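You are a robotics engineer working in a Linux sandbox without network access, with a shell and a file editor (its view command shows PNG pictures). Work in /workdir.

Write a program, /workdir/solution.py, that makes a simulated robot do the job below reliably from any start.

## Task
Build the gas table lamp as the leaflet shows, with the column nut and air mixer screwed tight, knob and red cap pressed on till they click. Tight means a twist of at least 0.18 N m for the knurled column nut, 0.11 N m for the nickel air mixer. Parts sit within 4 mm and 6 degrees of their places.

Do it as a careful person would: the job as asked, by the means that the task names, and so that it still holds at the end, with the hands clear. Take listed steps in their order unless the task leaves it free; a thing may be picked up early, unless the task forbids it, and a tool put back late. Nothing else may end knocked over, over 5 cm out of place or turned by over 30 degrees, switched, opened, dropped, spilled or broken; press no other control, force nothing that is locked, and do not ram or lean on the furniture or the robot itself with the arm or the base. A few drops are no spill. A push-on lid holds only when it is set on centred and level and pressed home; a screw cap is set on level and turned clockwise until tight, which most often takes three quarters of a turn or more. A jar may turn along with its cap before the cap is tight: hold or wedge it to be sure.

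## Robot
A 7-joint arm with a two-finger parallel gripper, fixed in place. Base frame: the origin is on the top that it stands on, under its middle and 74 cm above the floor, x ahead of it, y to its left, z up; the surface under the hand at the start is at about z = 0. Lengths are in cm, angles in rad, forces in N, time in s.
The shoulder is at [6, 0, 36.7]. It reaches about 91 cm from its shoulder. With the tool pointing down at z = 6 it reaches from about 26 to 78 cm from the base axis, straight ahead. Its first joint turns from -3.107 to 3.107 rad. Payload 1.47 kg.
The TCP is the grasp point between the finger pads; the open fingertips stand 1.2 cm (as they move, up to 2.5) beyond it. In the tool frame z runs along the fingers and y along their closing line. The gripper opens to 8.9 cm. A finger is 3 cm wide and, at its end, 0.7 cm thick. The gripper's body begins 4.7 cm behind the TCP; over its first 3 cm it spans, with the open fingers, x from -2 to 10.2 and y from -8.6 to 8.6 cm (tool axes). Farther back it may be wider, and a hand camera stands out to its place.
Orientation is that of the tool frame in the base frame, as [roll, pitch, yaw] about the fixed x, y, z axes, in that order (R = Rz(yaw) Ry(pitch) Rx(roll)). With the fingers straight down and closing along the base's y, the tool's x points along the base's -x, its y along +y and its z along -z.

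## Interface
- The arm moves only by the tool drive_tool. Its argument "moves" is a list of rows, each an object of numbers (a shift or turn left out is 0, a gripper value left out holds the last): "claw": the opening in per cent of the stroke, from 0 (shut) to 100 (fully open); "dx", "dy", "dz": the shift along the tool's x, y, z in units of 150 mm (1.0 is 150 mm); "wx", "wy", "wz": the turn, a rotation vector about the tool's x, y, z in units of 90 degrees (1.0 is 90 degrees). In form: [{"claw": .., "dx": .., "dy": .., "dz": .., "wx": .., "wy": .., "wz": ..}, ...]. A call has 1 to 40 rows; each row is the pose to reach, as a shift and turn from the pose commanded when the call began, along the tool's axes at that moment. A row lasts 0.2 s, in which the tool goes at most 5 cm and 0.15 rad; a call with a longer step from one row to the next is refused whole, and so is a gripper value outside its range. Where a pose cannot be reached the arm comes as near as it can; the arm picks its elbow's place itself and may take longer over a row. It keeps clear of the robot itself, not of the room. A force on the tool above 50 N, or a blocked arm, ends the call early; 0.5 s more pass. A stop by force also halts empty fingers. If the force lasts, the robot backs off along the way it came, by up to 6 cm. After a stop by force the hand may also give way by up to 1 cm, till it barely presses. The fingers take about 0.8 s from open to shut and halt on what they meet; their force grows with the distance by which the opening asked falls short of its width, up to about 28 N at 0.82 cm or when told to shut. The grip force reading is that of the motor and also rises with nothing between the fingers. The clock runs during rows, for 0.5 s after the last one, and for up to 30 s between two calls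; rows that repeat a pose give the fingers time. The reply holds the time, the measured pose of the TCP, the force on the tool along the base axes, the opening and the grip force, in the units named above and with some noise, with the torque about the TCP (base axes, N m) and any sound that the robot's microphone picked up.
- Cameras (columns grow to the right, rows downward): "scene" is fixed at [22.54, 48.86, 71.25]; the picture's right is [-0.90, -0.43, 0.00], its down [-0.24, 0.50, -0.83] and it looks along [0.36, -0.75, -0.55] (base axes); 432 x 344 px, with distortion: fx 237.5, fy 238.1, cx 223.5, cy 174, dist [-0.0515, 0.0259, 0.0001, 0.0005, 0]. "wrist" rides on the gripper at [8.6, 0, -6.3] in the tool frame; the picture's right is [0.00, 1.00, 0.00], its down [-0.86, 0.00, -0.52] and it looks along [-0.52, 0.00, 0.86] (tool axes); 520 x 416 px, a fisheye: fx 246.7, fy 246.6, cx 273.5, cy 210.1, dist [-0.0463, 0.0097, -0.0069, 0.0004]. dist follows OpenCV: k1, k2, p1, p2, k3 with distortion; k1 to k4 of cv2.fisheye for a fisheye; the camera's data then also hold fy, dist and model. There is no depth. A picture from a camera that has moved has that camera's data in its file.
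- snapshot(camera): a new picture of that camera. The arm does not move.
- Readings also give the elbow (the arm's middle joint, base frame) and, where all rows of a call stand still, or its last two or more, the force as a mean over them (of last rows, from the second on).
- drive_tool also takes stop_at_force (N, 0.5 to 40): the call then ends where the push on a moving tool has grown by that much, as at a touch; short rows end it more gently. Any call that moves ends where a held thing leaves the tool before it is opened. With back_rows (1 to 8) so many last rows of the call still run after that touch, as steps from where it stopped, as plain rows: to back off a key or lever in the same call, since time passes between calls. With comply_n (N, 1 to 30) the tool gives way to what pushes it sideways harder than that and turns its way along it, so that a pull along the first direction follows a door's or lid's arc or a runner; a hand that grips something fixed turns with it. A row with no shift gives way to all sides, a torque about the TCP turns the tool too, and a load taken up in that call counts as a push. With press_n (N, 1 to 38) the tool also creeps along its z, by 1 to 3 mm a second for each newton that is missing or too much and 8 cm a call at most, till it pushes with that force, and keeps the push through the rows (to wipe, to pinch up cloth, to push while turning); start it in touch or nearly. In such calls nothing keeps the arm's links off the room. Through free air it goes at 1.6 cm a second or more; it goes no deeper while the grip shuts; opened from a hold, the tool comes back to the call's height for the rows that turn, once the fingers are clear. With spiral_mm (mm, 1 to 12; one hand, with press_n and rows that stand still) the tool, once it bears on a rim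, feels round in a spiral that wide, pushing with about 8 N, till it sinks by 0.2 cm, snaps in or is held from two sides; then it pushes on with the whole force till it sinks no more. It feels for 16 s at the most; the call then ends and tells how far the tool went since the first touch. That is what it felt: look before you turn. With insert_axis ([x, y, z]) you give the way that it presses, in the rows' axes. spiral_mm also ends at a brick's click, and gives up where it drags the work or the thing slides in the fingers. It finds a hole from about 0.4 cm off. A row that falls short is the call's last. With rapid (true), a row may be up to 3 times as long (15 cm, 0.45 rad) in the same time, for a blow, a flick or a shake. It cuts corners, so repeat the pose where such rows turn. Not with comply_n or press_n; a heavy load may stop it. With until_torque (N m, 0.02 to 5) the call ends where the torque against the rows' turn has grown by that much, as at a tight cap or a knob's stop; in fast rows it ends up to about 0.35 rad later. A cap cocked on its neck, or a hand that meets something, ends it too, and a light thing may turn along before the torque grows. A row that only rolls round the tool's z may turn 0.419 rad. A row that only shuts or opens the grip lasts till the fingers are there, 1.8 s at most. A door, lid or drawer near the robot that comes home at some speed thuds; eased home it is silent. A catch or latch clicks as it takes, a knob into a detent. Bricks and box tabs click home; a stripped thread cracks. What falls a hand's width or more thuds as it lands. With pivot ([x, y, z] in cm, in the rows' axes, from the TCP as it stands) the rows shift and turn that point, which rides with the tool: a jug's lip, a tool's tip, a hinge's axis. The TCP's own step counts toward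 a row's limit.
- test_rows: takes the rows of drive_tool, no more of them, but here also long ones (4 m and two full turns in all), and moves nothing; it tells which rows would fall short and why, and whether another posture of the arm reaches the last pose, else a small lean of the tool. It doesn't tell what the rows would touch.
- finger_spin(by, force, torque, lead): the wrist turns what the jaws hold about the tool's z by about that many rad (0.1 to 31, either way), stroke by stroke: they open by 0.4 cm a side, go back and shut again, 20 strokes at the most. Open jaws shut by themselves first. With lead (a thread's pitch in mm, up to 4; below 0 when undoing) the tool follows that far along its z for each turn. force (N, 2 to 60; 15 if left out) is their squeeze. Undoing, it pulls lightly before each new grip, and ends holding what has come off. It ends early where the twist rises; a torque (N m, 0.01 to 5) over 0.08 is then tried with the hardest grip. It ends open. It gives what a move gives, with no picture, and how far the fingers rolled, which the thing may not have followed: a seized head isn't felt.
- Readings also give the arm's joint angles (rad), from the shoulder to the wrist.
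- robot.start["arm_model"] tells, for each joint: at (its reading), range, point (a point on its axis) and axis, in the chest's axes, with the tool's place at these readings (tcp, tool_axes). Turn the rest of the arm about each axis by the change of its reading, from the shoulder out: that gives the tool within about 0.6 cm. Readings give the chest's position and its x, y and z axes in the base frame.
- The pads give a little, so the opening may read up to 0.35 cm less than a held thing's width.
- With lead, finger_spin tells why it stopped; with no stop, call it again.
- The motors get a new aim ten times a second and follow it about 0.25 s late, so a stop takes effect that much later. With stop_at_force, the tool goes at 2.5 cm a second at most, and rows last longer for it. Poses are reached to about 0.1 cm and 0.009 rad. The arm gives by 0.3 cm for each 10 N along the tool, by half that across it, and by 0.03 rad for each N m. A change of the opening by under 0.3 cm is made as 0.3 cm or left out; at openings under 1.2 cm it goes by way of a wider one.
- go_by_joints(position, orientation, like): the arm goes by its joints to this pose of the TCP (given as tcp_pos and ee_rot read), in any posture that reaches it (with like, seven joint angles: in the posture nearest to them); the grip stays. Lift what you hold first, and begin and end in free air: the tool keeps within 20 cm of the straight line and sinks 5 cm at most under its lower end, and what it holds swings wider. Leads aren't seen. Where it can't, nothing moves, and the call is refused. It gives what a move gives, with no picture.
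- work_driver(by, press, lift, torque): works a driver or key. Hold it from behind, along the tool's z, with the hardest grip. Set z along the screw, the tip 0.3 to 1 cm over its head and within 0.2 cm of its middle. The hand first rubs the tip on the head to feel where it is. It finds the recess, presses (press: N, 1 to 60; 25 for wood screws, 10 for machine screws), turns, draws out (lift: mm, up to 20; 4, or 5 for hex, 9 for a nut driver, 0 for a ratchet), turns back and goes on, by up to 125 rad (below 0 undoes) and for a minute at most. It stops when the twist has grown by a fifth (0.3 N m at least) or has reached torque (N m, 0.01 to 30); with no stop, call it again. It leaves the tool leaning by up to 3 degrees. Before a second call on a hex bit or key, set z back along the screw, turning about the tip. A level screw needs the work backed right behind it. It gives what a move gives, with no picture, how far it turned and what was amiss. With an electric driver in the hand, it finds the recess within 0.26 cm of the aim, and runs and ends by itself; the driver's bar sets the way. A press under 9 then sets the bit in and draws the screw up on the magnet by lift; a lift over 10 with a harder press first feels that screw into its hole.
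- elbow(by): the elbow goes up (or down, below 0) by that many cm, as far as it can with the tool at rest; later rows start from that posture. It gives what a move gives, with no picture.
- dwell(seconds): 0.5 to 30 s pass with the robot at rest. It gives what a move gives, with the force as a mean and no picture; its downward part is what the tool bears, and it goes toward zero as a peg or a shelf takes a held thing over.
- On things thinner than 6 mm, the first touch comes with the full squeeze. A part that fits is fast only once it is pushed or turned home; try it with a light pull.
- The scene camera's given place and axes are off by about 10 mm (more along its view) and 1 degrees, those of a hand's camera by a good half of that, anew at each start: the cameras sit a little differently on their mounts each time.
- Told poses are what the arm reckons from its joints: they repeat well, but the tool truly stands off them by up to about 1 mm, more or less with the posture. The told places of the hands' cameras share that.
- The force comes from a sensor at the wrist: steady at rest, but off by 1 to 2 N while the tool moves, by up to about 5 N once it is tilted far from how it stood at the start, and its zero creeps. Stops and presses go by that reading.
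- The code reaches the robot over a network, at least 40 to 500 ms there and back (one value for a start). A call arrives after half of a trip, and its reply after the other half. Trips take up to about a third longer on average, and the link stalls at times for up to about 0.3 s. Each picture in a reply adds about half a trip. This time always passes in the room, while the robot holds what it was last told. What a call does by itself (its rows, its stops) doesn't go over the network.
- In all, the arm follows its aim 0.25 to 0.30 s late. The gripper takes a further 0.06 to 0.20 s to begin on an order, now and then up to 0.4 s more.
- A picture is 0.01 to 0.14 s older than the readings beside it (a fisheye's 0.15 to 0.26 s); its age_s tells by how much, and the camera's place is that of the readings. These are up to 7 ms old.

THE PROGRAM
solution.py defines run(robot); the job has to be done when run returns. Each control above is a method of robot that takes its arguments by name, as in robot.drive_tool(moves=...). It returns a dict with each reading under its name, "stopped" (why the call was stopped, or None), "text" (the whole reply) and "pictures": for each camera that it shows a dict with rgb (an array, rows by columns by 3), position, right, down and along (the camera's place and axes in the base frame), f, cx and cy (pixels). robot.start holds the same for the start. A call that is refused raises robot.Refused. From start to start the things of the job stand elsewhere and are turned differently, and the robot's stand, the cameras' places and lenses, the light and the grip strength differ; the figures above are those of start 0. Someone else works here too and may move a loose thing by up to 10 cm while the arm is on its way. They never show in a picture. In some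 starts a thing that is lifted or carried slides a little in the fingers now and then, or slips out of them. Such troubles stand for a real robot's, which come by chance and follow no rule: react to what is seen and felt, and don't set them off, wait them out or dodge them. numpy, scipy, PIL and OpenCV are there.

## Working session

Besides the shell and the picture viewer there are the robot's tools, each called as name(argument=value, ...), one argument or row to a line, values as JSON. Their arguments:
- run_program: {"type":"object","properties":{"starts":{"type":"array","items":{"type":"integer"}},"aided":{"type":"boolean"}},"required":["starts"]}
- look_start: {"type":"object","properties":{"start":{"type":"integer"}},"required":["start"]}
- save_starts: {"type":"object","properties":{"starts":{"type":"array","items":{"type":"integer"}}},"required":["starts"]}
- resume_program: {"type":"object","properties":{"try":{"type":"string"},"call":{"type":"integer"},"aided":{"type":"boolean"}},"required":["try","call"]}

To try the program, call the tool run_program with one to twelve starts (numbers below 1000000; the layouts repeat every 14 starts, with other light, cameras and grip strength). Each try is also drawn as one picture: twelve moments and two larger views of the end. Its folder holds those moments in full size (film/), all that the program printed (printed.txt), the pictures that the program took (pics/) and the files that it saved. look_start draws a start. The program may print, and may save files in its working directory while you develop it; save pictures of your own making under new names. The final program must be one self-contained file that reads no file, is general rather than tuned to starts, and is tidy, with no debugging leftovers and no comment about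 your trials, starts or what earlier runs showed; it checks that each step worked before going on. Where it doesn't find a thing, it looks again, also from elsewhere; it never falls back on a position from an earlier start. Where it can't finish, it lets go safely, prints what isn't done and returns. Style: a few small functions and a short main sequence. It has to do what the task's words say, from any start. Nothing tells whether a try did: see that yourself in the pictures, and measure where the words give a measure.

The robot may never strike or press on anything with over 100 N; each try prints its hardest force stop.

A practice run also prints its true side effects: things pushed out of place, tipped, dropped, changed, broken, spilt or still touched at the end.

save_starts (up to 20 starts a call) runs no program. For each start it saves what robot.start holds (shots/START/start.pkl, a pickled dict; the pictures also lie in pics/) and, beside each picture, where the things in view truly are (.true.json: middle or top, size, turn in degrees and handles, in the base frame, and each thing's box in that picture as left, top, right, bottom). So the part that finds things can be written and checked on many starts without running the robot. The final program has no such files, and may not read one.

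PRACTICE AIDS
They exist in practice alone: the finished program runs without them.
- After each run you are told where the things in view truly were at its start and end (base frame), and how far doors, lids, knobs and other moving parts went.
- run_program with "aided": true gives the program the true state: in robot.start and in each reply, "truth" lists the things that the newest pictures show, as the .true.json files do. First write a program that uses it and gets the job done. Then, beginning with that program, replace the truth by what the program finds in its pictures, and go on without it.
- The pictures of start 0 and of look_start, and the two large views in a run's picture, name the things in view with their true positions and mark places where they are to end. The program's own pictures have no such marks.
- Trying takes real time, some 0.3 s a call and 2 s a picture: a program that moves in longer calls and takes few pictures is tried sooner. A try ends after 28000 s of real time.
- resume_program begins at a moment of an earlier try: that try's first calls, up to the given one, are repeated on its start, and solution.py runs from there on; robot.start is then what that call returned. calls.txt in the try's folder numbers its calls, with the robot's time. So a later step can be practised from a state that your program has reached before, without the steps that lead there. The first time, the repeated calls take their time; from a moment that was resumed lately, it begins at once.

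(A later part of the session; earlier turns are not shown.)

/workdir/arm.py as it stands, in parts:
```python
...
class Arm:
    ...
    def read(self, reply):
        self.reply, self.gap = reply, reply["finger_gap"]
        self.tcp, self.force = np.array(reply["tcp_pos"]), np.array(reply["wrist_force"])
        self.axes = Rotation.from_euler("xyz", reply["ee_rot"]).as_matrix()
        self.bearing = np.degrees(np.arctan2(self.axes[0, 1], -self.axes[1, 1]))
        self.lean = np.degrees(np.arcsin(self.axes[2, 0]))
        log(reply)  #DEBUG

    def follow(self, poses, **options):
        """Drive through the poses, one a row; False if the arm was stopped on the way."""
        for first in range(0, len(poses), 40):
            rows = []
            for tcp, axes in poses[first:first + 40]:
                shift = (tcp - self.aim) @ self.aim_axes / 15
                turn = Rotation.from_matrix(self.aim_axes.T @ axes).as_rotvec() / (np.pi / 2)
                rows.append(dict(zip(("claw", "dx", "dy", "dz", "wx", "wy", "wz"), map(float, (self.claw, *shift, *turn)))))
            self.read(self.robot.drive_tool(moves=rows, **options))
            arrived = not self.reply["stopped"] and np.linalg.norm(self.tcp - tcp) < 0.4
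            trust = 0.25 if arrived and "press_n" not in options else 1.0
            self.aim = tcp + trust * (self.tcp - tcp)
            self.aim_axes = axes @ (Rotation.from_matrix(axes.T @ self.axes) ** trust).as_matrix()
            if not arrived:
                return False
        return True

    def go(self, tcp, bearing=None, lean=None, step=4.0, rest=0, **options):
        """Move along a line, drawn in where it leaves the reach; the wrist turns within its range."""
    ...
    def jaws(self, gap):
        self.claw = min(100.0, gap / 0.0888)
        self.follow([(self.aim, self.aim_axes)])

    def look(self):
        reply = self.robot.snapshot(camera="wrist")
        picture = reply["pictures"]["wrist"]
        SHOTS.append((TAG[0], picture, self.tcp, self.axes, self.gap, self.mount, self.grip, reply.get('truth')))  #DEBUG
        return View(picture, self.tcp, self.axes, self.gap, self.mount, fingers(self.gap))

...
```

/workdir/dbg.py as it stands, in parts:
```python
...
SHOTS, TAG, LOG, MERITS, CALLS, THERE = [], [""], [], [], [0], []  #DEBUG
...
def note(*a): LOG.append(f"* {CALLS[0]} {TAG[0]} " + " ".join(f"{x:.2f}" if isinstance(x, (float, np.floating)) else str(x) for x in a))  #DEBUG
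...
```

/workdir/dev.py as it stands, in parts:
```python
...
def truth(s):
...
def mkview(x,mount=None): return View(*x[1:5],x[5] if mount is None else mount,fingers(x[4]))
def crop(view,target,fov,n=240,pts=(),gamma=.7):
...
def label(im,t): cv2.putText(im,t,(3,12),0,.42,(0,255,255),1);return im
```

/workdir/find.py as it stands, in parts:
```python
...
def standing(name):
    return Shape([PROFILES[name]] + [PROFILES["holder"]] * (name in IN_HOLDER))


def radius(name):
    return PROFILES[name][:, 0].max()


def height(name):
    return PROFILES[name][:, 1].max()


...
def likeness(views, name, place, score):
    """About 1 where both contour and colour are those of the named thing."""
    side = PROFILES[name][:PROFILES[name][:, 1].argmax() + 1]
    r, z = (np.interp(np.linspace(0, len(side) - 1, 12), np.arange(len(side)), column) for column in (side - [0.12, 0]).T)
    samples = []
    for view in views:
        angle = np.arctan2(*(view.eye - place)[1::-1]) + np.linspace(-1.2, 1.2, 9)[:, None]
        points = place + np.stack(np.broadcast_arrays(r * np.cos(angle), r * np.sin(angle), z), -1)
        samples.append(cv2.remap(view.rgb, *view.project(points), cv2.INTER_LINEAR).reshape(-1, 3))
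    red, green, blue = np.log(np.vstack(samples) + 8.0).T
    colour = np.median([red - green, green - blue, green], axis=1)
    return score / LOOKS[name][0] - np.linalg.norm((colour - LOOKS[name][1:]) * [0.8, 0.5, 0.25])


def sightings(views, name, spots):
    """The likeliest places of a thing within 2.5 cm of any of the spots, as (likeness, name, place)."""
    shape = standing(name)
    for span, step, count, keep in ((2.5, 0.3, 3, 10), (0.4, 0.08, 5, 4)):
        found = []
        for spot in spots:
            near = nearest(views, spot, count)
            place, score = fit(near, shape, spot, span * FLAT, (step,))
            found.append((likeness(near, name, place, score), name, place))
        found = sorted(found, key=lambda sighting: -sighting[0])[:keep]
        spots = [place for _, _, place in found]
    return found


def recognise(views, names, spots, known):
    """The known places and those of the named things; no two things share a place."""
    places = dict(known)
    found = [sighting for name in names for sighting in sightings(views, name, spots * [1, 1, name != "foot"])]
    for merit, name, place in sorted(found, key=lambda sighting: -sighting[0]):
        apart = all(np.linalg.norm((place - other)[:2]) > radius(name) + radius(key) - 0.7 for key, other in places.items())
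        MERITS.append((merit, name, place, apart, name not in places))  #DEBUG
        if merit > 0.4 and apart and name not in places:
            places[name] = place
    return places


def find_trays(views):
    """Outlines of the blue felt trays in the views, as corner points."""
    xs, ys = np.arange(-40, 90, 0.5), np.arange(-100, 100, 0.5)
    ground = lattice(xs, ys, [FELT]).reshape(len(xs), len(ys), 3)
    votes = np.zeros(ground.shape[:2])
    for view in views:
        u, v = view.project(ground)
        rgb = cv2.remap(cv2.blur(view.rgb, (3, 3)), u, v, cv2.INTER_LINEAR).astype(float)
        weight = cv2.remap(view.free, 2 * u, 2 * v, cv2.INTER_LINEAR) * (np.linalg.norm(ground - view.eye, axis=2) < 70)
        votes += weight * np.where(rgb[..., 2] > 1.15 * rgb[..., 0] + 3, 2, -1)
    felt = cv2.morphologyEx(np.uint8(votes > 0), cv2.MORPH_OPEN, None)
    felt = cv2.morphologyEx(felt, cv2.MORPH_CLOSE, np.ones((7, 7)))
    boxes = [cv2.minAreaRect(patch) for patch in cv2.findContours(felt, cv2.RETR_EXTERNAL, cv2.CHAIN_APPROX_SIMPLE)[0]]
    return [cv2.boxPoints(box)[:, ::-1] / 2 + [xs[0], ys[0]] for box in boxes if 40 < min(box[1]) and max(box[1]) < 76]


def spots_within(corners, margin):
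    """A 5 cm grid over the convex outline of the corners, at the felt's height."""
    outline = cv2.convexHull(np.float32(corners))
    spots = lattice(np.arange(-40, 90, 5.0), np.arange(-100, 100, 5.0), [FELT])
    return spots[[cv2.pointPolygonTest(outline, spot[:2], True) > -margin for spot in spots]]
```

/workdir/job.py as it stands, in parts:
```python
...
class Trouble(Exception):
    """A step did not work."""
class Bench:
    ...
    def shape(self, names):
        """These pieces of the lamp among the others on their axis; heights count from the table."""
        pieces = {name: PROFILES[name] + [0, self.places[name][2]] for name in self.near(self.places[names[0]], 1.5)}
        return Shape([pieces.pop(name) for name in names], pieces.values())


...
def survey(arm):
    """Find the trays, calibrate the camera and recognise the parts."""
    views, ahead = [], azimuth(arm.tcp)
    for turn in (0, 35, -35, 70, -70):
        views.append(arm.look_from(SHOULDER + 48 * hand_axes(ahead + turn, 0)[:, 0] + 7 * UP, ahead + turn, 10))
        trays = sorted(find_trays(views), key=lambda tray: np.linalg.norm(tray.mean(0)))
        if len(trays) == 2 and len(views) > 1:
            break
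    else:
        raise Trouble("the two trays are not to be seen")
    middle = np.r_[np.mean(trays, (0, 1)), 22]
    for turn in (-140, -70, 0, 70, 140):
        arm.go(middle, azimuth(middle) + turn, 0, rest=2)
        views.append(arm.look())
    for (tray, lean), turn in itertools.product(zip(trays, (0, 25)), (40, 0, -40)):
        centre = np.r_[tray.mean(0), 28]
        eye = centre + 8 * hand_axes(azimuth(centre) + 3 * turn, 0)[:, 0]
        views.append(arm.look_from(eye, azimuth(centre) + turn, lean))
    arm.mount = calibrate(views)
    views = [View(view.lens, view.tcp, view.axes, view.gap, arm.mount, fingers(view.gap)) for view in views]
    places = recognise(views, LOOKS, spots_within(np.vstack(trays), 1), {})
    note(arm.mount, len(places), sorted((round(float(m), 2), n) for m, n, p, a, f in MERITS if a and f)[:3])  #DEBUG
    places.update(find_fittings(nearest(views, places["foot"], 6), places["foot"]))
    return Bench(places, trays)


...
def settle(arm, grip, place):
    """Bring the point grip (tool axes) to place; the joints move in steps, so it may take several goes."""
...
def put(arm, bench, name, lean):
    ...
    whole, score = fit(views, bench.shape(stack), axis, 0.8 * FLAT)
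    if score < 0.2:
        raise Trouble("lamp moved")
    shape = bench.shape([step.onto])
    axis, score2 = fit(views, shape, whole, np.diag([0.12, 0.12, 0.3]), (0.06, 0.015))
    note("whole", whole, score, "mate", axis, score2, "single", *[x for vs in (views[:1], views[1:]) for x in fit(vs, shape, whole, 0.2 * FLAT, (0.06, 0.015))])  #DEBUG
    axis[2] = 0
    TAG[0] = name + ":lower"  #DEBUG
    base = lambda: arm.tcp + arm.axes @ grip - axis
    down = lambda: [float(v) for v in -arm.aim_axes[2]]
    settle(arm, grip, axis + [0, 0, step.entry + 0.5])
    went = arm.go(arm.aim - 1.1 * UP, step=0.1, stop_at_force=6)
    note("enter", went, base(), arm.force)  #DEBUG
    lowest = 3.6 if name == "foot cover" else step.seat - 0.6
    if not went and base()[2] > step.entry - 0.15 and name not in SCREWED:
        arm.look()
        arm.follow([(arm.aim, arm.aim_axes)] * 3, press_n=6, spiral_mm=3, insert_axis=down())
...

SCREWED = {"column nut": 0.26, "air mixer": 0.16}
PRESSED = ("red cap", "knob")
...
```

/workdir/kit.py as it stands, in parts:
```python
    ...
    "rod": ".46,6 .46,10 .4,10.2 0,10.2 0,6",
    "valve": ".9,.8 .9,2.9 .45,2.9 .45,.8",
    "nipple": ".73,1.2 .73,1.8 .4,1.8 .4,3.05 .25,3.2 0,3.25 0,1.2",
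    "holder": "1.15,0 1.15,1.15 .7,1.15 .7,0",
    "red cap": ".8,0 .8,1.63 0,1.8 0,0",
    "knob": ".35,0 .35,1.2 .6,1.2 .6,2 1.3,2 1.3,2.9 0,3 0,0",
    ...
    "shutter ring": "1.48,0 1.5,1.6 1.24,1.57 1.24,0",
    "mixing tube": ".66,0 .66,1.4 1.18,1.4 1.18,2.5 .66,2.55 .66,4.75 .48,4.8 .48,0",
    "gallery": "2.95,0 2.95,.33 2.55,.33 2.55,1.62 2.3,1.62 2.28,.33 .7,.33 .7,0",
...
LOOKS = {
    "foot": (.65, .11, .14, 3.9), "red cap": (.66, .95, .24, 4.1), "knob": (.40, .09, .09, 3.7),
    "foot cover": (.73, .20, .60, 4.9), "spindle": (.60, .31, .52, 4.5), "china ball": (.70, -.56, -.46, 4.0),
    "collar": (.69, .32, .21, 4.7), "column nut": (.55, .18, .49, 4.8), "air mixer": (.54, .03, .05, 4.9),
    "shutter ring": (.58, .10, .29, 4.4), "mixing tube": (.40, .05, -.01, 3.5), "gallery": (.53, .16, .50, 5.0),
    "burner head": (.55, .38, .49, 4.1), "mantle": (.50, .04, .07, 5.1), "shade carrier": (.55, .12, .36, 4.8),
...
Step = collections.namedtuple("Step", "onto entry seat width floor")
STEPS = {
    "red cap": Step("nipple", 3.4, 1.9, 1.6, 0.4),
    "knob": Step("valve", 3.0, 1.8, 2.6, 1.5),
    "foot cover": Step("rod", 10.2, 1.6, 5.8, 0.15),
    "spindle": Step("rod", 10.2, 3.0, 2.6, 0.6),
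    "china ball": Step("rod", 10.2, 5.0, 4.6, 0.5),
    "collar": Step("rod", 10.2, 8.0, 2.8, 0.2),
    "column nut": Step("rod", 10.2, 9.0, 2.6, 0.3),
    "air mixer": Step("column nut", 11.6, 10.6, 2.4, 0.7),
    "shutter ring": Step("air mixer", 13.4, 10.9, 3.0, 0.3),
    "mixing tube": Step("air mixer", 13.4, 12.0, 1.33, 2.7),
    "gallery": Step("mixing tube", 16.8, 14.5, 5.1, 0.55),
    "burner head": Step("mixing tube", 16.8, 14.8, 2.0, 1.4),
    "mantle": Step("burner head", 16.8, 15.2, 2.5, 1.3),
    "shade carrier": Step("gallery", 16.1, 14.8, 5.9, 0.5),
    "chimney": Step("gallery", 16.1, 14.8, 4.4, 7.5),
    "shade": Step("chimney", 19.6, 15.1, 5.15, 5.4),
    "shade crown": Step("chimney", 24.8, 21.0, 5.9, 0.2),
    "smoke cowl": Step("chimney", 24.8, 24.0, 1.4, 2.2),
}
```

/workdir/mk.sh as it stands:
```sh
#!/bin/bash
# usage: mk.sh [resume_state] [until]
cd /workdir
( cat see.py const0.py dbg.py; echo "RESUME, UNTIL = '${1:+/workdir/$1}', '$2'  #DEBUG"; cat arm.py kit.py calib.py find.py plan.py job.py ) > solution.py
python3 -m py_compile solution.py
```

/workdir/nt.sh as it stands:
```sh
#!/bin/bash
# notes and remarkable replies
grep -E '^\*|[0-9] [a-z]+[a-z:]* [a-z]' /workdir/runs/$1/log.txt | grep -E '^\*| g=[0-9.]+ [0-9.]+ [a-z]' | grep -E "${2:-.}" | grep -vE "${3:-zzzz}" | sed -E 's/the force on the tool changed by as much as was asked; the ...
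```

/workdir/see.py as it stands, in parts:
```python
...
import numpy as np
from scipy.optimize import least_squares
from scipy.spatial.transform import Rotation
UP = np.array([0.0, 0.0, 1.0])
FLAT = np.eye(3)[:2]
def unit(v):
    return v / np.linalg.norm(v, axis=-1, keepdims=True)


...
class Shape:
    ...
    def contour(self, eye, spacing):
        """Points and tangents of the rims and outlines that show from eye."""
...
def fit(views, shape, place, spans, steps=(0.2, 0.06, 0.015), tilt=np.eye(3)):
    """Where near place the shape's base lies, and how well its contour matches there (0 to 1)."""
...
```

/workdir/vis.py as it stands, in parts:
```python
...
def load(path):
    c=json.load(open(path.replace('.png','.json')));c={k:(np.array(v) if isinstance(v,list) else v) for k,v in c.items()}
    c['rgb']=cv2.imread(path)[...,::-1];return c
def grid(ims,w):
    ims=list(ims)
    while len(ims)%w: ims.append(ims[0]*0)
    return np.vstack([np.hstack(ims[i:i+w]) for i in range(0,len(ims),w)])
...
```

View /workdir/v/a.png

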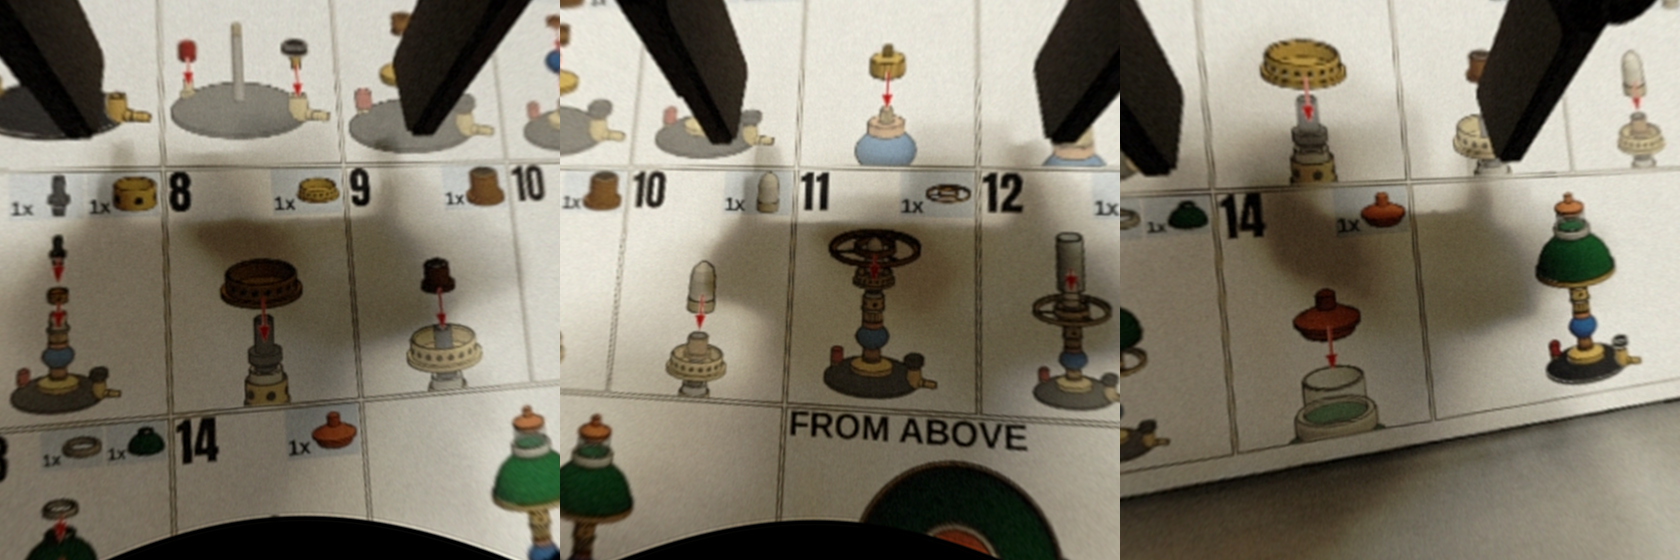

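```bash
cd /workdir && python3 - <<'E'
import re
s=open('kit.py').read()
a=s.index('STEPS = {')
s=s[:a]+'''STEPS = {
    "red cap": Step("nipple", 3.45, 2.05, 1.7, 0.4),
    "knob": Step("valve", 3.05, 2.1, 2.6, 1.5),
    "foot cover": Step("rod", 10.2, 1.6, 5.8, 0.15),
    "spindle": Step("rod", 10.2, 3.0, 2.5, 0.6),
    "china ball": Step("rod", 10.2, 5.0, 4.55, 0.5),
    "collar": Step("rod", 10.2, 8.0, 2.8, 0.2),
    "column nut": Step("rod", 10.2, 9.57, 2.6, 0.3),
    "air mixer": Step("column nut", 11.6, 10.96, 2.4, 0.7),
    "shutter ring": Step("air mixer", 13.4, 11.0, 3.0, 0.3),
    "mixing tube": Step("air mixer", 13.4, 12.4, 1.4, 2.6),
    "gallery": Step("mixing tube", 17.2, 14.7, 5.15, 0.55),
    "burner head": Step("mixing tube", 17.2, 16.2, 2.0, 0.7),
    "mantle": Step("burner head", 18.2, 16.6, 2.7, 0.25),
    "shade carrier": Step("gallery", 16.35, 15.0, 5.9, 0.5),
    "chimney": Step("gallery", 16.35, 15.0, 4.4, 7.5),
    "shade": Step("chimney", 19.9, 15.3, 5.15, 5.4),
    "shade crown": Step("chimney", 25.0, 21.5, 5.9, 0.2),
    "smoke cowl": Step("chimney", 25.0, 24.2, 1.4, 2.2),
}
'''
s=s.replace('".8,0 .8,1.63 0,1.8 0,0"','".85,0 .85,1.7 0,1.9 0,0"').replace('".73,1.2 .73,1.8 .4,1.8 .4,3.05 .25,3.2 0,3.25 0,1.2"','".73,1.3 .73,2 .42,2 .42,3.2 .27,3.42 0,3.45 0,1.3"').replace('".9,.8 .9,2.9 .45,2.9 .45,.8"','".9,.8 .9,3.05 .5,3.05 .5,.8"').replace(".66,0 .66,1.4 1.18,1.4 1.18,2.5 .66,2.55 .66,4.75",".7,0 .7,1 1.18,1 1.18,2.3 .7,2.35 .7,4.75")
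open('kit.py','w').write(s)
s=open('find.py').read()
s=s.replace('''    colour = np.median([red - green, green - blue, green], axis=1)
    return score / LOOKS[name][0] - np.linalg.norm((colour - LOOKS[name][1:]) * [0.8, 0.5, 0.25])''','''    misses = (np.column_stack([red - green, green - blue, green]) - LOOKS[name][1:]) * [0.8, 0.8, 0.2]
    return 1.6 * np.tanh(score / LOOKS[name][0]) - np.linalg.norm(misses, axis=1).mean()''')
open('find.py','w').write(s)
E
cat > t_rec.py <<'E'
exec(open('dev.py').read())
M=pickle.load(open('mounts.pkl','rb'))
for r in sys.argv[1:]:
    MERITS=[];s=int(r.split('start')[1])
    S=pickle.load(open(f'runs/{r}/shots.pkl','rb'));m=M[s] if r<'008' else S[-1][5];views=[mkview(x,m) for x in S if x[0] in('','cal')];T=truth(s)
    t0=time.time();trays=find_trays(views);sp=spots_within(np.vstack(trays),1)
    P=recognise(views,LOOKS,sp,{})
    print(s,len(P),'maxerr %.2f'%max(np.linalg.norm(P[n]-T[n]) for n in P),sorted((round(float(m),2),n) for m,n,p,a,f in MERITS if a and f)[:3],'FALSE',[(round(float(m),2),n,min(T,key=lambda k:np.linalg.norm(T[k]-p))) for m,n,p,a,f in MERITS if np.linalg.norm(p-T[n])>1.5][:3], 'free',[(round(float(m),2),n) for m,n,p,a,f in MERITS if a and np.linalg.norm(p-T[n])>1.5][:1],flush=True)
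E
python3 t_rec.py 012_start2 012_start9 007_start9 007_start6 & python3 t_rec.py 007_start4 007_start5 007_start8 012_start0; wait
```

```text
4 19 maxerr 0.17 [(0.87, 'mixing tube'), (0.87, 'shade'), (0.9, 'red cap')] FALSE [(0.91, 'mantle', 'foot cover'), (0.88, 'gallery', 'foot cover'), (0.86, 'mantle', 'column nut')] free []
2 19 maxerr 0.16 [(0.84, 'mixing tube'), (0.86, 'knob'), (0.88, 'foot')] FALSE [(0.93, 'mantle', 'column nut'), (0.92, 'knob', 'shutter ring'), (0.92, 'knob', 'shutter ring')] free []
5 19 maxerr 0.15 [(0.91, 'collar'), (0.91, 'shade'), (0.92, 'column nut')] FALSE [(0.9, 'knob', 'shutter ring'), (0.83, 'mantle', 'column nut'), (0.82, 'mantle', 'column nut')] free []
9 19 maxerr 0.22 [(0.83, 'mixing tube'), (0.89, 'knob'), (0.91, 'burner head')] FALSE [(0.87, 'gallery', 'foot cover'), (0.87, 'gallery', 'foot cover'), (0.84, 'mantle', 'column nut')] free []
8 19 maxerr 0.18 [(0.84, 'shade'), (0.85, 'foot'), (0.86, 'red cap')] FALSE [(0.88, 'knob', 'shutter ring'), (0.84, 'mantle', 'collar'), (0.77, 'gallery', 'foot cover')] free []
9 19 maxerr 0.29 [(0.77, 'mixing tube'), (0.9, 'shade'), (0.91, 'burner head')] FALSE [(1.01, 'mantle', 'foot cover'), (1.01, 'mantle', 'foot cover'), (0.98, 'knob', 'foot cover')] free [(1.01, 'mantle')]
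0 19 maxerr 0.15 [(0.82, 'mixing tube'), (0.84, 'shade'), (0.87, 'foot')] FALSE [(0.86, 'mantle', 'column nut'), (0.8, 'gallery', 'foot cover'), (0.8, 'gallery', 'foot cover')] free [(0.22, 'chimney')]
6 19 maxerr 0.19 [(0.74, 'mixing tube'), (0.8, 'gallery'), (0.82, 'shade')] FALSE [(0.87, 'mantle', 'column nut'), (0.86, 'knob', 'shutter ring'), (0.86, 'knob', 'shutter ring')] free []
```

```bash
cd /workdir && python3 - <<'E'
s=open('find.py').read()
a=s.index('def recognise');b=s.index('def find_trays')
s=s[:a]+'''def clash(name, place, other, other_place):
    return name == other or np.hypot(*(place - other_place)[:2]) < radius(name) + radius(other) - 0.7


def recognise(views, names, spots, known):
    """Places for the named things: the best set of sightings that clash neither with each other nor with the known."""
    found = [sighting for name in names for sighting in sightings(views, name, spots * [1, 1, name != "foot"])
             if sighting[0] > 0.3 and not any(clash(*sighting[1:], *thing) for thing in known.items())]
    if not found:
        return {}
    rows = np.eye(len(found))
    pairs = [rows[i] + rows[j] for i, j in itertools.combinations(range(len(found)), 2) if clash(*found[i][1:], *found[j][1:])]
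    chosen = milp([-merit for merit, _, _ in found], integrality=1, constraints=(np.vstack([rows, *pairs]), 0, 1)).x
    MERITS[:] = sorted([(*f, x > 0.5) for f, x in zip(found, chosen)], key=lambda f: -f[0])  #DEBUG
    return {name: place for (_, name, place), taken in zip(found, chosen) if taken > 0.5}


'''+s[b:]
s=s.replace("- np.linalg.norm(misses, axis=1).mean()","- np.linalg.norm(misses, axis=1).mean() / 2 - np.linalg.norm(np.median(misses, 0))").replace("(0.4, 0.08, 5, 4)","(0.4, 0.08, 5, 6)")
open('find.py','w').write(s)
s=open('see.py').read().replace("import least_squares","import least_squares, milp");open('see.py','w').write(s)
s=open('t_rec.py').read()
s=s[:s.index("    print(s,len")]+'''    mg={n:(max([m for m,k,p,x in MERITS if k==n and np.linalg.norm(p-T[n])<1]+[0]),max([m for m,k,p,x in MERITS if k==n and np.linalg.norm(p-T[n])>1]+[0])) for n in LOOKS}
    print(s,len(P),'maxerr %.2f'%max(np.linalg.norm(P[n]-T[n]) for n in P),'lowest',[f'{n} {mg[n][0]:.2f}' for n in sorted(mg,key=lambda n:mg[n][0])[:2]],'margins',[f'{n} {mg[n][0]-mg[n][1]:.2f}' for n in sorted(mg,key=lambda n:mg[n][0]-mg[n][1])[:4]],flush=True)
''';open('t_rec.py','w').write(s)

s=open('job.py').read()
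s=s.replace("for m, n, p, a, f in MERITS if a and f","for m, n, p, a in MERITS if a")
a=s.index('    base = lambda');b=s.index('SCREWED = {')
s=s[:a]+'''    settle(arm, grip, axis + [0, 0, step.entry + 0.4])
    goal = 3.5 if name == "foot cover" else step.seat
    rest = lower(arm, step.entry, goal, goal - 0.5 * (name != "foot cover"), 14 if name in PRESSED else 6)
    if rest > step.entry - 0.15:
        arm.look()
        arm.follow([(arm.aim, arm.aim_axes)] * 3, press_n=6, spiral_mm=3, insert_axis=[float(v) for v in -arm.aim_axes[2]])
        rest = lower(arm, step.entry, goal, goal - 0.5 * (name != "foot cover"), 14 if name in PRESSED else 6)
    note("rest", arm.tcp + arm.axes @ grip - axis - goal * UP)  #DEBUG
    if rest > goal + 0.9:
        arm.look()
        raise Trouble("not seated")
    if name in SCREWED:
        for _ in range(4):
            arm.read(arm.robot.finger_spin(by=30, force=15, torque=SCREWED[name], lead=1.0))
            if arm.reply["stopped"]: break
        arm.aim, arm.aim_axes = arm.tcp, arm.axes
    arm.jaws(step.width + 1.0)
    arm.grip = np.zeros(3)
    bench.places[name] = axis + {"column nut": 9.0, "air mixer": 10.6}.get(name, step.seat) * UP
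    bench.lamp.append(name)
    TAG[0] = name + ":check"  #DEBUG
    arm.go(arm.aim + (max(top - step.seat, height(name)) - step.floor + 2) * UP, step=1.0, rest=2)
    note("check", *fit([arm.look()], bench.shape([name]), axis, [0.6 * UP, 0.3 * arm.axes[:, 1]]))  #DEBUG
    if name in PRESSED:
        TAG[0] = name + ":press"  #DEBUG
        arm.claw = 0
        touch = axis + (rest + height(name) + 2.45) * UP
        arm.go(touch + 1.5 * UP, bearing, 0, rest=4)
        settle(arm, np.zeros(3), touch + 0.5 * UP)
        arm.go(arm.aim - 1.2 * UP, step=0.1, stop_at_force=4)
        note("touch", arm.tcp - touch)  #DEBUG
        arm.follow([(arm.aim, arm.aim_axes)] * 12, press_n=38)
        note("pressed", arm.tcp - touch, arm.force)  #DEBUG
        arm.go(touch + 3 * UP, step=0.5, rest=2)
        note("check", *fit([arm.look()], bench.shape([name]), axis, [0.6 * UP, 0.3 * arm.axes[:, 1]]))  #DEBUG


def lower(arm, entry, seat, lowest, force):
    """Feel the held part straight down, slowly at the entry and the seat; gives the height that its base reaches."""
    base = arm.tcp + arm.axes @ arm.grip
    for _ in range(6):
        heights = [base[2]]
        while heights[-1] > lowest + 0.05:
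            heights.append(heights[-1] - (0.3 if seat + 0.6 < heights[-1] < entry - 0.4 else 0.1))
        went = arm.follow([(arm.aim + (z - base[2]) * UP, arm.aim_axes) for z in heights[1:]], stop_at_force=force)
        base = arm.tcp + arm.axes @ arm.grip
        note("down", went, base, arm.force)  #DEBUG
        if not went:
            arm.go(arm.tcp + 0.01 * arm.force * [1, 1, 0])
        if went or base[2] < seat + 0.12 or base[2] > heights[0] - 0.04:
            break
    return base[2]


'''+s[b:]
open('job.py','w').write(s)
s=open('arm.py').read()
a=s.index('            arrived = ');b=s.index('    def go(')
s=s[:a]+'''            if self.reply["stopped"] and "stop_at_force" in options or "press_n" in options:
                way = self.axes[:, 2] if "press_n" in options else unit(tcp - self.aim)
                way = -UP if "insert_axis" in options else way
                self.aim = self.aim + way * (way @ (self.tcp - 0.03 * self.force - self.aim))
                return False
            arrived = not self.reply["stopped"] and np.linalg.norm(self.tcp - tcp) < 0.5
            trust = 0.2 if arrived else 1.0
            self.aim = tcp + trust * (self.tcp - tcp)
            self.aim_axes = axes @ (Rotation.from_matrix(axes.T @ self.axes) ** trust).as_matrix()
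            if not arrived:
                return False
        return True

'''+s[b:]
open('arm.py','w').write(s)
E
./mk.sh; python3 t_rec.py 012_start2 012_start9 007_start9 007_start6 & python3 t_rec.py 007_start4 007_start5 007_start8 012_start0; wait
```

```text
4 19 maxerr 0.17 lowest ['shade 0.93', 'mixing tube 0.95'] margins ['mantle 0.25', 'gallery 0.25', 'knob 0.31', 'foot cover 0.34']
2 19 maxerr 0.16 lowest ['knob 0.86', 'mixing tube 0.87'] margins ['gallery -0.03', 'knob 0.06', 'mantle 0.14', 'column nut 0.20']
5 19 maxerr 0.15 lowest ['collar 0.97', 'column nut 0.97'] margins ['knob 0.21', 'foot cover 0.31', 'gallery 0.32', 'shutter ring 0.35']
9 19 maxerr 0.22 lowest ['knob 0.94', 'mixing tube 0.95'] margins ['gallery 0.13', 'knob 0.25', 'mantle 0.28', 'shutter ring 0.29']
8 19 maxerr 0.18 lowest ['foot 0.93', 'mixing tube 0.95'] margins ['knob 0.20', 'shutter ring 0.21', 'mixing tube 0.26', 'gallery 0.26']
9 19 maxerr 0.29 lowest ['mixing tube 0.90', 'knob 0.97'] margins ['shutter ring 0.16', 'mantle 0.17', 'knob 0.17', 'foot cover 0.20']
0 19 maxerr 0.15 lowest ['mixing tube 0.90', 'spindle 0.95'] margins ['gallery 0.18', 'knob 0.25', 'mantle 0.26', 'column nut 0.31']
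6 19 maxerr 0.19 lowest ['mixing tube 0.79', 'smoke cowl 0.87'] margins ['knob 0.03', 'gallery 0.15', 'shutter ring 0.21', 'mixing tube 0.24']
```

run_program(
  starts=[1,9,3,4],
  aided=true,
)

```text
start 1: the program ran to its end; ended at 747 s after 314 calls; force stops 0; side effects: none; picture: runs/013_start1/film.png
truly, at the start (base frame, cm): table lamp foot middle [33.4, -39.5, 5.1], turned -97.0 degrees; brass foot cover middle [20.6, -21.7, 1.6], turned -90.0 degrees; bronze spindle middle [20.8, -54.7, 1.9], turned -89.0 degrees; blue china ball middle [35.1, -61.5, 2.4], turned -89.0 degrees; copper collar middle [21.0, -61.3, 1.4], turned -89.0 degrees; air shutter ring middle [28.0, -61.1, 1.7], turned -89.0 degrees; blued mixing tube middle [42.3, -74.0, 3.3], turned -89.0 degrees; pierced gallery middle [30.6, -21.8, 1.8], turned -90.0 degrees; bronze burner head middle [28.1, -67.7, 1.9], turned -89.0 degrees; white lamp mantle middle [35.3, -74.1, 3.4], turned -89.0 degrees; shade carrier middle [23.1, -7.4, 1.5], turned -90.0 degrees; glass chimney middle [42.7, -62.8, 5.9], turned -89.0 degrees; green glass shade middle [38.3, -7.5, 4.3], turned -90.0 degrees; nickel shade crown middle [40.6, -21.8, 1.5], turned -90.0 degrees; copper smoke cowl middle [38.3, -54.3, 2.5], turned -89.0 degrees; knurled column nut middle [21.1, -67.9, 2.2], turned -89.0 degrees
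truly, at the end (base frame, cm): table lamp foot middle [33.4, -39.5, 5.1], turned -96.0 degrees; brass foot cover middle [33.5, -38.1, 2.3], turned -87.0 degrees; blue china ball middle [33.6, -38.1, 6.5], turned 32.0 degrees; air shutter ring middle [33.5, -38.1, 11.8], turned -73.0 degrees; blued mixing tube middle [42.3, -74.0, 3.3], turned -89.0 degrees; pierced gallery middle [30.6, -21.8, 1.8], turned -90.0 degrees; bronze burner head middle [28.1, -67.7, 1.9], turned -89.0 degrees; white lamp mantle middle [35.3, -74.1, 3.4], turned -89.0 degrees; shade carrier middle [23.1, -7.4, 1.5], turned -90.0 degrees; glass chimney middle [42.7, -62.8, 5.9], turned -89.0 degrees; green glass shade middle [38.3, -7.5, 4.3], turned -90.0 degrees; nickel shade crown middle [40.6, -21.8, 1.5], turned -90.0 degrees; copper smoke cowl middle [38.3, -54.3, 2.5], turned -89.0 degrees; nickel air mixer middle [33.5, -38.1, 12.0], turned -72.0 degrees; lamp burner parts board middle [31.5, -64.4, 1.0], turned -89.0 degrees; gasolier stand middle [27.8, -89.0, 6.7], turned -90.0 degrees
['mixing tube:pick'] the mixing tube is gone

start 9: the program ran to its end; ended at 172 s after 91 calls; force stops 1, the hardest at 50 N; side effects: none; picture: runs/013_start9/film.png
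truly, at the start (base frame, cm): table lamp foot middle [25.8, -40.0, 5.1], turned -93.0 degrees; brass foot cover middle [16.8, -22.8, 1.6], turned -90.0 degrees; bronze spindle middle [16.3, -54.0, 1.9], turned -90.0 degrees; blue china ball middle [30.4, -61.2, 2.4], turned -90.0 degrees; copper collar middle [16.3, -60.6, 1.4], turned -90.0 degrees; air shutter ring middle [23.3, -60.6, 1.7], turned -90.0 degrees; blued mixing tube middle [37.3, -73.8, 3.3], turned -90.0 degrees; pierced gallery middle [26.8, -22.8, 1.8], turned -90.0 degrees; bronze burner head middle [23.3, -67.2, 1.9], turned -90.0 degrees; white lamp mantle middle [30.3, -73.8, 3.4], turned -90.0 degrees; shade carrier middle [19.2, -8.5, 1.5], turned -90.0 degrees; glass chimney middle [38.0, -62.6, 5.9], turned -90.0 degrees; green glass shade middle [34.4, -8.5, 4.3], turned -90.0 degrees; nickel shade crown middle [36.8, -22.8, 1.5], turned -90.0 degrees; copper smoke cowl middle [33.8, -54.0, 2.5], turned -90.0 degrees; knurled column nut middle [16.3, -67.2, 2.2], turned -90.0 degrees
truly, at the end (base frame, cm): table lamp foot middle [25.8, -40.0, 5.1], turned -93.0 degrees; brass foot cover middle [17.9, -19.9, 1.6], turned -90.0 degrees; bronze spindle middle [16.3, -54.0, 1.9], turned -90.0 degrees; blue china ball middle [30.4, -61.2, 2.4], turned -90.0 degrees; copper collar middle [16.3, -60.6, 1.4], turned -90.0 degrees; air shutter ring middle [23.3, -60.6, 1.7], turned -90.0 degrees; pierced gallery middle [26.8, -22.8, 1.8], turned -90.0 degrees; bronze burner head middle [23.3, -67.2, 1.9], turned -90.0 degrees; white lamp mantle middle [30.3, -73.8, 3.4], turned -90.0 degrees; shade carrier middle [19.2, -8.5, 1.5], turned -90.0 degrees; glass chimney middle [38.0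, -62.6, 5.9], turned -90.0 degrees; green glass shade middle [34.4, -8.5, 4.3], turned -90.0 degrees; nickel shade crown middle [36.8, -22.8, 1.5], turned -90.0 degrees; copper smoke cowl middle [33.8, -54.0, 2.5], turned -90.0 degrees; knurled column nut middle [16.3, -67.2, 2.2], turned -90.0 degrees; nickel air mixer middle [23.3, -54.0, 2.3], turned -90.0 degrees
['foot cover:pick'] the arm was stopped on its way

start 3: the program ran to its end; ended at 66 s after 27 calls; force stops 0; side effects: none; picture: runs/013_start3/film.png
truly, at the start (base frame, cm): table lamp foot middle [34.4, -38.5, 5.1], turned -82.0 degrees; brass foot cover middle [19.8, -21.5, 1.6], turned -93.0 degrees; bronze spindle middle [20.5, -53.1, 1.9], turned -93.0 degrees; blue china ball middle [34.1, -61.1, 2.4], turned -93.0 degrees; copper collar middle [20.1, -59.7, 1.4], turned -93.0 degrees; air shutter ring middle [27.1, -60.1, 1.7], turned -93.0 degrees; blued mixing tube middle [40.4, -74.0, 3.3], turned -93.0 degrees; pierced gallery middle [29.8, -22.1, 1.8], turned -93.0 degrees; bronze burner head middle [26.7, -66.7, 1.9], turned -93.0 degrees; white lamp mantle middle [33.4, -73.7, 3.4], turned -93.0 degrees; shade carrier middle [23.0, -7.4, 1.5], turned -93.0 degrees; glass chimney middle [41.7, -62.9, 5.9], turned -93.0 degrees; green glass shade middle [38.2, -8.3, 4.3], turned -93.0 degrees; nickel shade crown middle [39.8, -22.7, 1.5], turned -93.0 degrees; copper smoke cowl middle [37.9, -54.1, 2.5], turned -93.0 degrees; knurled column nut middle [19.7, -66.3, 2.2], turned -93.0 degrees
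truly, at the end (base frame, cm): table lamp foot middle [34.4, -38.5, 5.1], turned -82.0 degrees; brass foot cover middle [19.8, -21.5, 1.6], turned -93.0 degrees; bronze spindle middle [20.5, -53.1, 1.9], turned -93.0 degrees; blue china ball middle [34.1, -61.1, 2.4], turned -93.0 degrees; copper collar middle [20.1, -59.7, 1.4], turned -93.0 degrees; air shutter ring middle [27.1, -60.1, 1.7], turned -93.0 degrees; blued mixing tube middle [40.4, -74.0, 3.3], turned -93.0 degrees; pierced gallery middle [29.8, -22.1, 1.8], turned -93.0 degrees; bronze burner head middle [26.7, -66.7, 1.9], turned -93.0 degrees; white lamp mantle middle [33.4, -73.7, 3.4], turned -93.0 degrees; shade carrier middle [23.0, -7.4, 1.5], turned -93.0 degrees; glass chimney middle [41.7, -62.9, 5.9], turned -93.0 degrees; green glass shade middle [38.2, -8.3, 4.3], turned -93.0 degrees; copper smoke cowl middle [37.9, -54.1, 2.5], turned -93.0 degrees; knurled column nut middle [19.7, -66.3, 2.2], turned -93.0 degrees; nickel air mixer middle [27.5, -53.5, 2.3], turned -93.0 degrees
['red cap:pick'] the arm was stopped on its way

start 4: the program ran to its end; ended at 68 s after 27 calls; force stops 0; side effects: none; picture: runs/013_start4/film.png
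truly, at the start (base frame, cm): table lamp foot middle [33.7, -33.4, 5.1], turned -85.0 degrees; brass foot cover middle [20.4, -18.6, 1.6], turned -90.0 degrees; bronze spindle middle [20.1, -47.9, 1.9], turned -88.0 degrees; blue china ball middle [34.4, -54.8, 2.4], turned -88.0 degrees; copper collar middle [20.3, -54.5, 1.4], turned -88.0 degrees; air shutter ring middle [27.3, -54.4, 1.7], turned -88.0 degrees; blued mixing tube middle [41.6, -67.2, 3.3], turned -88.0 degrees; pierced gallery middle [30.4, -18.5, 1.8], turned -90.0 degrees; bronze burner head middle [27.4, -60.9, 1.9], turned -88.0 degrees; white lamp mantle middle [34.6, -67.4, 3.4], turned -88.0 degrees; shade carrier middle [22.7, -4.3, 1.5], turned -90.0 degrees; glass chimney middle [42.0, -56.0, 5.9], turned -88.0 degrees; green glass shade middle [37.9, -4.2, 4.3], turned -90.0 degrees; nickel shade crown middle [40.4, -18.5, 1.5], turned -90.0 degrees; copper smoke cowl middle [37.6, -47.5, 2.5], turned -88.0 degrees; knurled column nut middle [20.4, -61.1, 2.2], turned -88.0 degrees
truly, at the end (base frame, cm): table lamp foot middle [33.7, -33.4, 5.1], turned -85.0 degrees; bronze spindle middle [20.1, -47.9, 1.9], turned -88.0 degrees; blue china ball middle [34.4, -54.8, 2.4], turned -88.0 degrees; copper collar middle [20.3, -54.5, 1.4], turned -88.0 degrees; air shutter ring middle [27.3, -54.4, 1.7], turned -88.0 degrees; blued mixing tube middle [41.6, -67.2, 3.3], turned -88.0 degrees; pierced gallery middle [30.4, -18.5, 1.8], turned -90.0 degrees; bronze burner head middle [27.4, -60.9, 1.9], turned -88.0 degrees; white lamp mantle middle [34.6, -67.4, 3.4], turned -88.0 degrees; shade carrier middle [22.7, -4.3, 1.5], turned -90.0 degrees; glass chimney middle [42.0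, -56.0, 5.9], turned -88.0 degrees; green glass shade middle [37.9, -4.2, 4.3], turned -90.0 degrees; nickel shade crown middle [40.4, -18.5, 1.5], turned -90.0 degrees; copper smoke cowl middle [37.6, -47.5, 2.5], turned -88.0 degrees; knurled column nut middle [20.4, -61.1, 2.2], turned -88.0 degrees; nickel air mixer middle [27.1, -47.8, 2.3], turned -88.0 degrees
['red cap:pick'] the arm was stopped on its way
```

```bash
cd /workdir; for s in 3 9; do grep -v '^\*' runs/013_start$s/log.txt | tail -3 | cut -c1-420; done; grep '^\*' runs/013_start9/log.txt | tail -3 | cut -c1-300;  ./nt.sh 013_start1 'tube:pick' zzz 220 | head -6; for s in 1 9; do ./nt.sh 013_start$s '(cap|knob):(lower|press)' zzz 200; done; ./nt.sh 013_start1 'rest|search' zzz 200
```

```text
   23  t=40.3 [29.95, -48.66, 19.04] [-3.14, -0.379, -0.593] F=[0.5, -0.4, -0.1] M=[0.04, 0.07, 0.01] g=8.89 0.0 out of reach, approached as far as the arm can: row 1 (row 1: joint 1 at its end (1 is at the shoulder); short by 3.3 cm and 0.122 rad)
   25  t=42.6 [26.55, -53.09, 18.84] [3.138, -0.415, -1.337] F=[0.5, 0.3, -0.1] M=[-0.04, 0.08, -0.04] g=8.89 0.0 out of reach, approached as far as the arm can: row 7 (row 7: joint 1 at its end (1 is at the shoulder); short by 0.8 cm and 0.087 rad)
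   27 red cap:pick t=65.8 [26.55, -53.07, 18.82] [3.138, -0.415, -1.335] F=[0.5, 0.6, 0.0] M=[-0.08, 0.08, -0.04] g=2.88 0.1 out of reach, approached as far as the arm can: row 1 (row 1: joint 1 at its end (1 is at the shoulder); short by 3.7 cm and 0.105 rad)
   88 foot cover:pick t=163.2 [16.85, -22.78, 16.09] [-3.141, 0.002, -1.126] F=[0.1, -0.3, 0.1] M=[0.03, 0.01, -0.01] g=7.03 0.0 stops so far: 1, the hardest at 50 N
   89 foot cover:pick t=167.2 [21.22, -17.97, 16.06] [-3.142, -0.267, -1.998] F=[0.0, 0.0, 0.0] M=[0.0, -0.01, -0.01] g=7.03 0.1 stops so far: 1, the hardest at 50 N
   91 foot cover:pick t=171.6 [11.67, -24.33, 16.04] [3.142, -0.265, -0.444] F=[0.3, -0.6, 0.4] M=[0.09, 0.06, 0.01] g=7.03 0.0 out of reach, approached as far as the arm can: row 13 (row 13: the arm would meet the robot's body; short by 0.7 cm and 0.07 rad) | stops so far: 1, the hardest at 50 N
* 84 foot cover:pick there ('foot cover', 1.07, 1.0) ('gallery', 1.19, 0.81) ('shade carrier', 1.04, 0.78)
* 87 foot cover:pick -64.61 0 1.51 [ 16.8  -22.74   0.9 ] single [ 16.81 -22.7    0.9 ] 0.80 [ 16.16 -22.89   0.9 ] 0.14
* 87 foot cover:pick stereo [ 16.83 -22.74   1.09] 0.40
* 261 mixing tube:pick there ('mixing tube' 0.3 0.12) ('chimney' 1.11 1.08)
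* 275 mixing tube:pick there ('mixing tube' 0.41 0.31) ('chimney' 1.08 1.08)
* 289 mixing tube:pick there ('mixing tube' 0.37 0.21) ('chimney' 1.23 1.15)
* 303 mixing tube:pick there ('mixing tube' 0.43 0.36) ('chimney' 1.22 1.17)
* 53 red cap:lower down False [34.16 -32.94 2.05] [-0.2 0.3 0.5]
* 54 red cap:lower rest [-0. 0.06 0.01]
* 62 red cap:press touch [0.04 -0.08 0.09]
 63 red cap:press g=0.0 21.5 heard: snap
* 63 red cap:press pressed [0.1 -0.07 -0.07] [-9.9 9. 37.2]
* 65 red cap:press check [34.16 -32.97 -0.05] 0.46
* 92 knob:lower down False [32.92 -44.43 2.13] [-2.6 1.7 10.4]
* 93 knob:lower rest [0.01 -0.15 0.02]
* 99 knob:press touch [-0.08 -0.01 0.07]
 100 knob:press g=0.0 21.9 heard: snap
* 100 knob:press pressed [0.02 -0.11 -0.51] [-11.4 14.5 38.2]
* 102 knob:press check [32.95 -44.26 -0.52] 0.25
* 43 red cap:lower down False [26.16 -33.32 2.16] [-0.3 -0.2 1.8]
* 44 red cap:lower rest [0. -0.03 0.11]
* 50 red cap:press touch [0.02 -0.02 -0.1 ]
 51 red cap:press g=0.0 22.0 heard: snap
* 51 red cap:press pressed [0.09 -0.03 -0.21] [-7.5 11.5 38.4]
* 53 red cap:press check [26.21 -33.28 -0.18] 0.58
* 71 knob:lower down True [25.54 -44.71 2.18] [-1. 1. 9.8]
* 71 knob:lower rest [-0.03 -0.12 0.08]
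* 78 knob:press touch [0.02 -0.06 -0.02]
 79 knob:press g=0.0 21.9 heard: snap | stops so far: 1 the hardest at 50 N | stopped in row 4: the force on the tool passed its limit at 50 N (the readings are from after the stop); the commanded pos
* 79 knob:press pressed [0.02 -0.06 -0.58] [0. 0.2 1.8]
 80 knob:press g=0.0 22.5 stops so far: 1 the hardest at 50 N
* 81 knob:press check [25.58 -44.58 -0.73] 0.28
* 54 red cap:lower rest [-0. 0.06 0.01]
* 93 knob:lower rest [0.01 -0.15 0.02]
* 120 foot cover:lower rest [-0.02 -0.06 0.01]
* 141 spindle:lower rest [0.01 -0.01 -0.06]
* 163 china ball:lower rest [0.03 -0.03 -0.01]
* 185 collar:lower rest [-0.03 -0.04 -0.07]
* 206 column nut:lower rest [0. 0.04 -0.02]
* 231 air mixer:lower rest [-0.05 0.01 0.01]
* 254 shutter ring:lower rest [-0.05 -0.03 -0.05]
```

```bash
cd /workdir && grep -v '^\*' runs/013_start4/log.txt | cut -c1-70,125-230 | sed -n 8,14p; for s in 4 9; do tail -4 runs/007_start$s/log.txt | sed -E 's/F=.*g=[0-9. ]+//' | cut -c1-250; done; cat > t_v.py <<'E'
exec(open('dev.py').read())
S=pickle.load(open(f'runs/013_start1/shots.pkl','rb'));T=truth(1)
ims=[];ax=T['mixing tube']
for i,x in list(enumerate(S))[10:13]+[(i,x) for i,x in enumerate(S) if 'tube' in x[0]][:3]:
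        v=mkview(x);q,sc=fit([v],standing('mixing tube'),ax,.3*FLAT);p,t=standing('mixing tube').contour(v.eye-q,.3)
        ims.append(np.vstack([label(crop(v,ax+[0,0,2.4],8,240,[],.5),f'{i} {sc:.2f}'),crop(v,ax+[0,0,2.4],8,240,[p+q],.5)]))
cv2.imwrite('v/a.png',grid(ims,6))
print(pickle.load(open('shots/0/start.pkl','rb'))['arm_model'])
E
python3 t_v.py
```

```text
   13  t=27.4 [30.4, -33.86, 22.01] [3.141, -0.002, 1.496] F=[0.0, -0.
   15  t=31.7 [26.51, -6.88, 21.61] [3.137, 0.0, 0.288] F=[-0.2, -0.1,
   17  t=34.6 [29.44, -10.32, 21.58] [3.14, 0.002, -0.416] F=[0.0, 0.0
   19  t=37.8 [24.93, -10.4, 21.6] [-3.14, 0.0, -1.11] F=[-0.2, 0.2, -
   21  t=41.5 [30.87, -48.04, 18.65] [-3.141, -0.428, -0.475] F=[-0.1,ach, approached as far as the arm can: row 10 (row 10: joint 1 at its end (1 is at the shoulder); short by
   23  t=43.0 [30.95, -48.22, 18.68] [3.142, -0.429, -0.484] F=[0.2, 0h, approached as far as the arm can: row 1 (row 1: joint 1 at its end (1 is at the shoulder); short by 1.7
   25  t=46.9 [24.25, -51.34, 18.66] [-3.14, -0.44, -1.866] F=[0.2, -0
cal t=40.5 [30.91, -48.54, 18.62] [-3.142, -0.438, -0.468] mean force: [-0.09, 0.27, 0.31] ## [-1.822, 0.382, 0.684, 2.244, 0.206, 0.272, -0.935]
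cal t=44.4 [23.12, -19.51, 19.78] [3.14, -0.244, -0.934] out of reach, approached as far as the arm can: row 9 (row 9: the arm would meet the robot's body; short by 3.8 cm and 0.07 rad) ## [-1.025, -0.78, 0.328, 3.14, 0.367, 0.539, -0.12]
cal t=46.1 [24.28, -18.19, 19.9] [3.138, -0.236, -0.859] out of reach, approached as far as the arm can: row 1 (row 1: the arm would meet the robot's body; short by 0.6 cm and 0.035 rad) ## [-0.965, -0.791, 0.337, 3.135, 0.374, 0.564, -0.133]
cal t=47.6 [24.26, -18.2, 19.89] [3.14, -0.234, -0.86] out of reach, approached as far as the arm can: row 1 (row 1: the arm would meet the robot's body; short by 1.5 cm and 0.122 rad) ## [-0.965, -0.791, 0.333, 3.135, 0.374, 0.564, -0.134]
cal t=40.2 [27.13, -54.55, 18.68] [3.138, -0.44, -0.564] mean force: [-0.18, -0.45, 0.4] ## [-1.395, 0.407, 0.164, 2.061, 0.576, 0.387, -1.194]
cal t=43.1 [19.7, -22.58, 19.76] [-3.14, -0.249, -1.099] out of reach, approached as far as the arm can: row 9 (row 9: the arm would meet the robot's body; short by 1.4 cm and 0.017 rad) ## [-1.241, -0.761, 0.387, 3.126, 0.45, 0.529, -0.188]
cal t=44.7 [20.89, -21.11, 19.9] [3.138, -0.239, -1.011] out of reach, approached as far as the arm can: row 1 (row 1: the arm would meet the robot's body; short by 0.8 cm and 0.035 rad) ## [-1.264, -0.826, 0.527, 3.121, 0.611, 0.613, -0.311]
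cal t=46.0 [20.89, -21.13, 19.91] [3.14, -0.239, -1.011] out of reach, approached as far as the arm can: row 1 (row 1: the arm would meet the robot's body; short by 1.6 cm and 0.122 rad) ## [-1.264, -0.824, 0.524, 3.119, 0.611, 0.613, -0.311]
{'at': [-0.86149, -0.22689, 0.05672, 2.2054, 0.01414, 1.16204, 2.33054], 'range': [[-3.05433, 3.05433], [-2.02458, 2.05949], [-3.05433, 3.05433], [-0.05236, 3.15905], [-3.05433, 3.05433], [-1.65806, 3.10669], [-3.05433, 3.05433]], 'point': [[6.0, 0.0, 0.0], [6.0, 0.0, 0.0], [1.71, 5.0, 28.55], [5.26, 1.32, 29.73], [29.09, -23.65, 23.26], [29.09, -23.65, 23.26], [34.32, -29.17, 13.56]], 'axis': [[0.0, 0.0, 1.0], [0.7589, 0.6512, 0.0], [-0.1465, 0.1707, 0.9744], [0.7217, 0.6921, -0.0127], [0.6317, -0.666, -0.3967], [0.7257, 0.6881, 0.0003], [0.0007, -0.0004, -1.0]], 'slides': [False, False, False, False, False, False, False], 'tcp': [34.33, -29.17, -1.42], 'tool_axes': [[-1.0, 0.001, -0.0007], [0.001, 1.0, -0.0004], [0.0007, -0.0004, -1.0]]}
```

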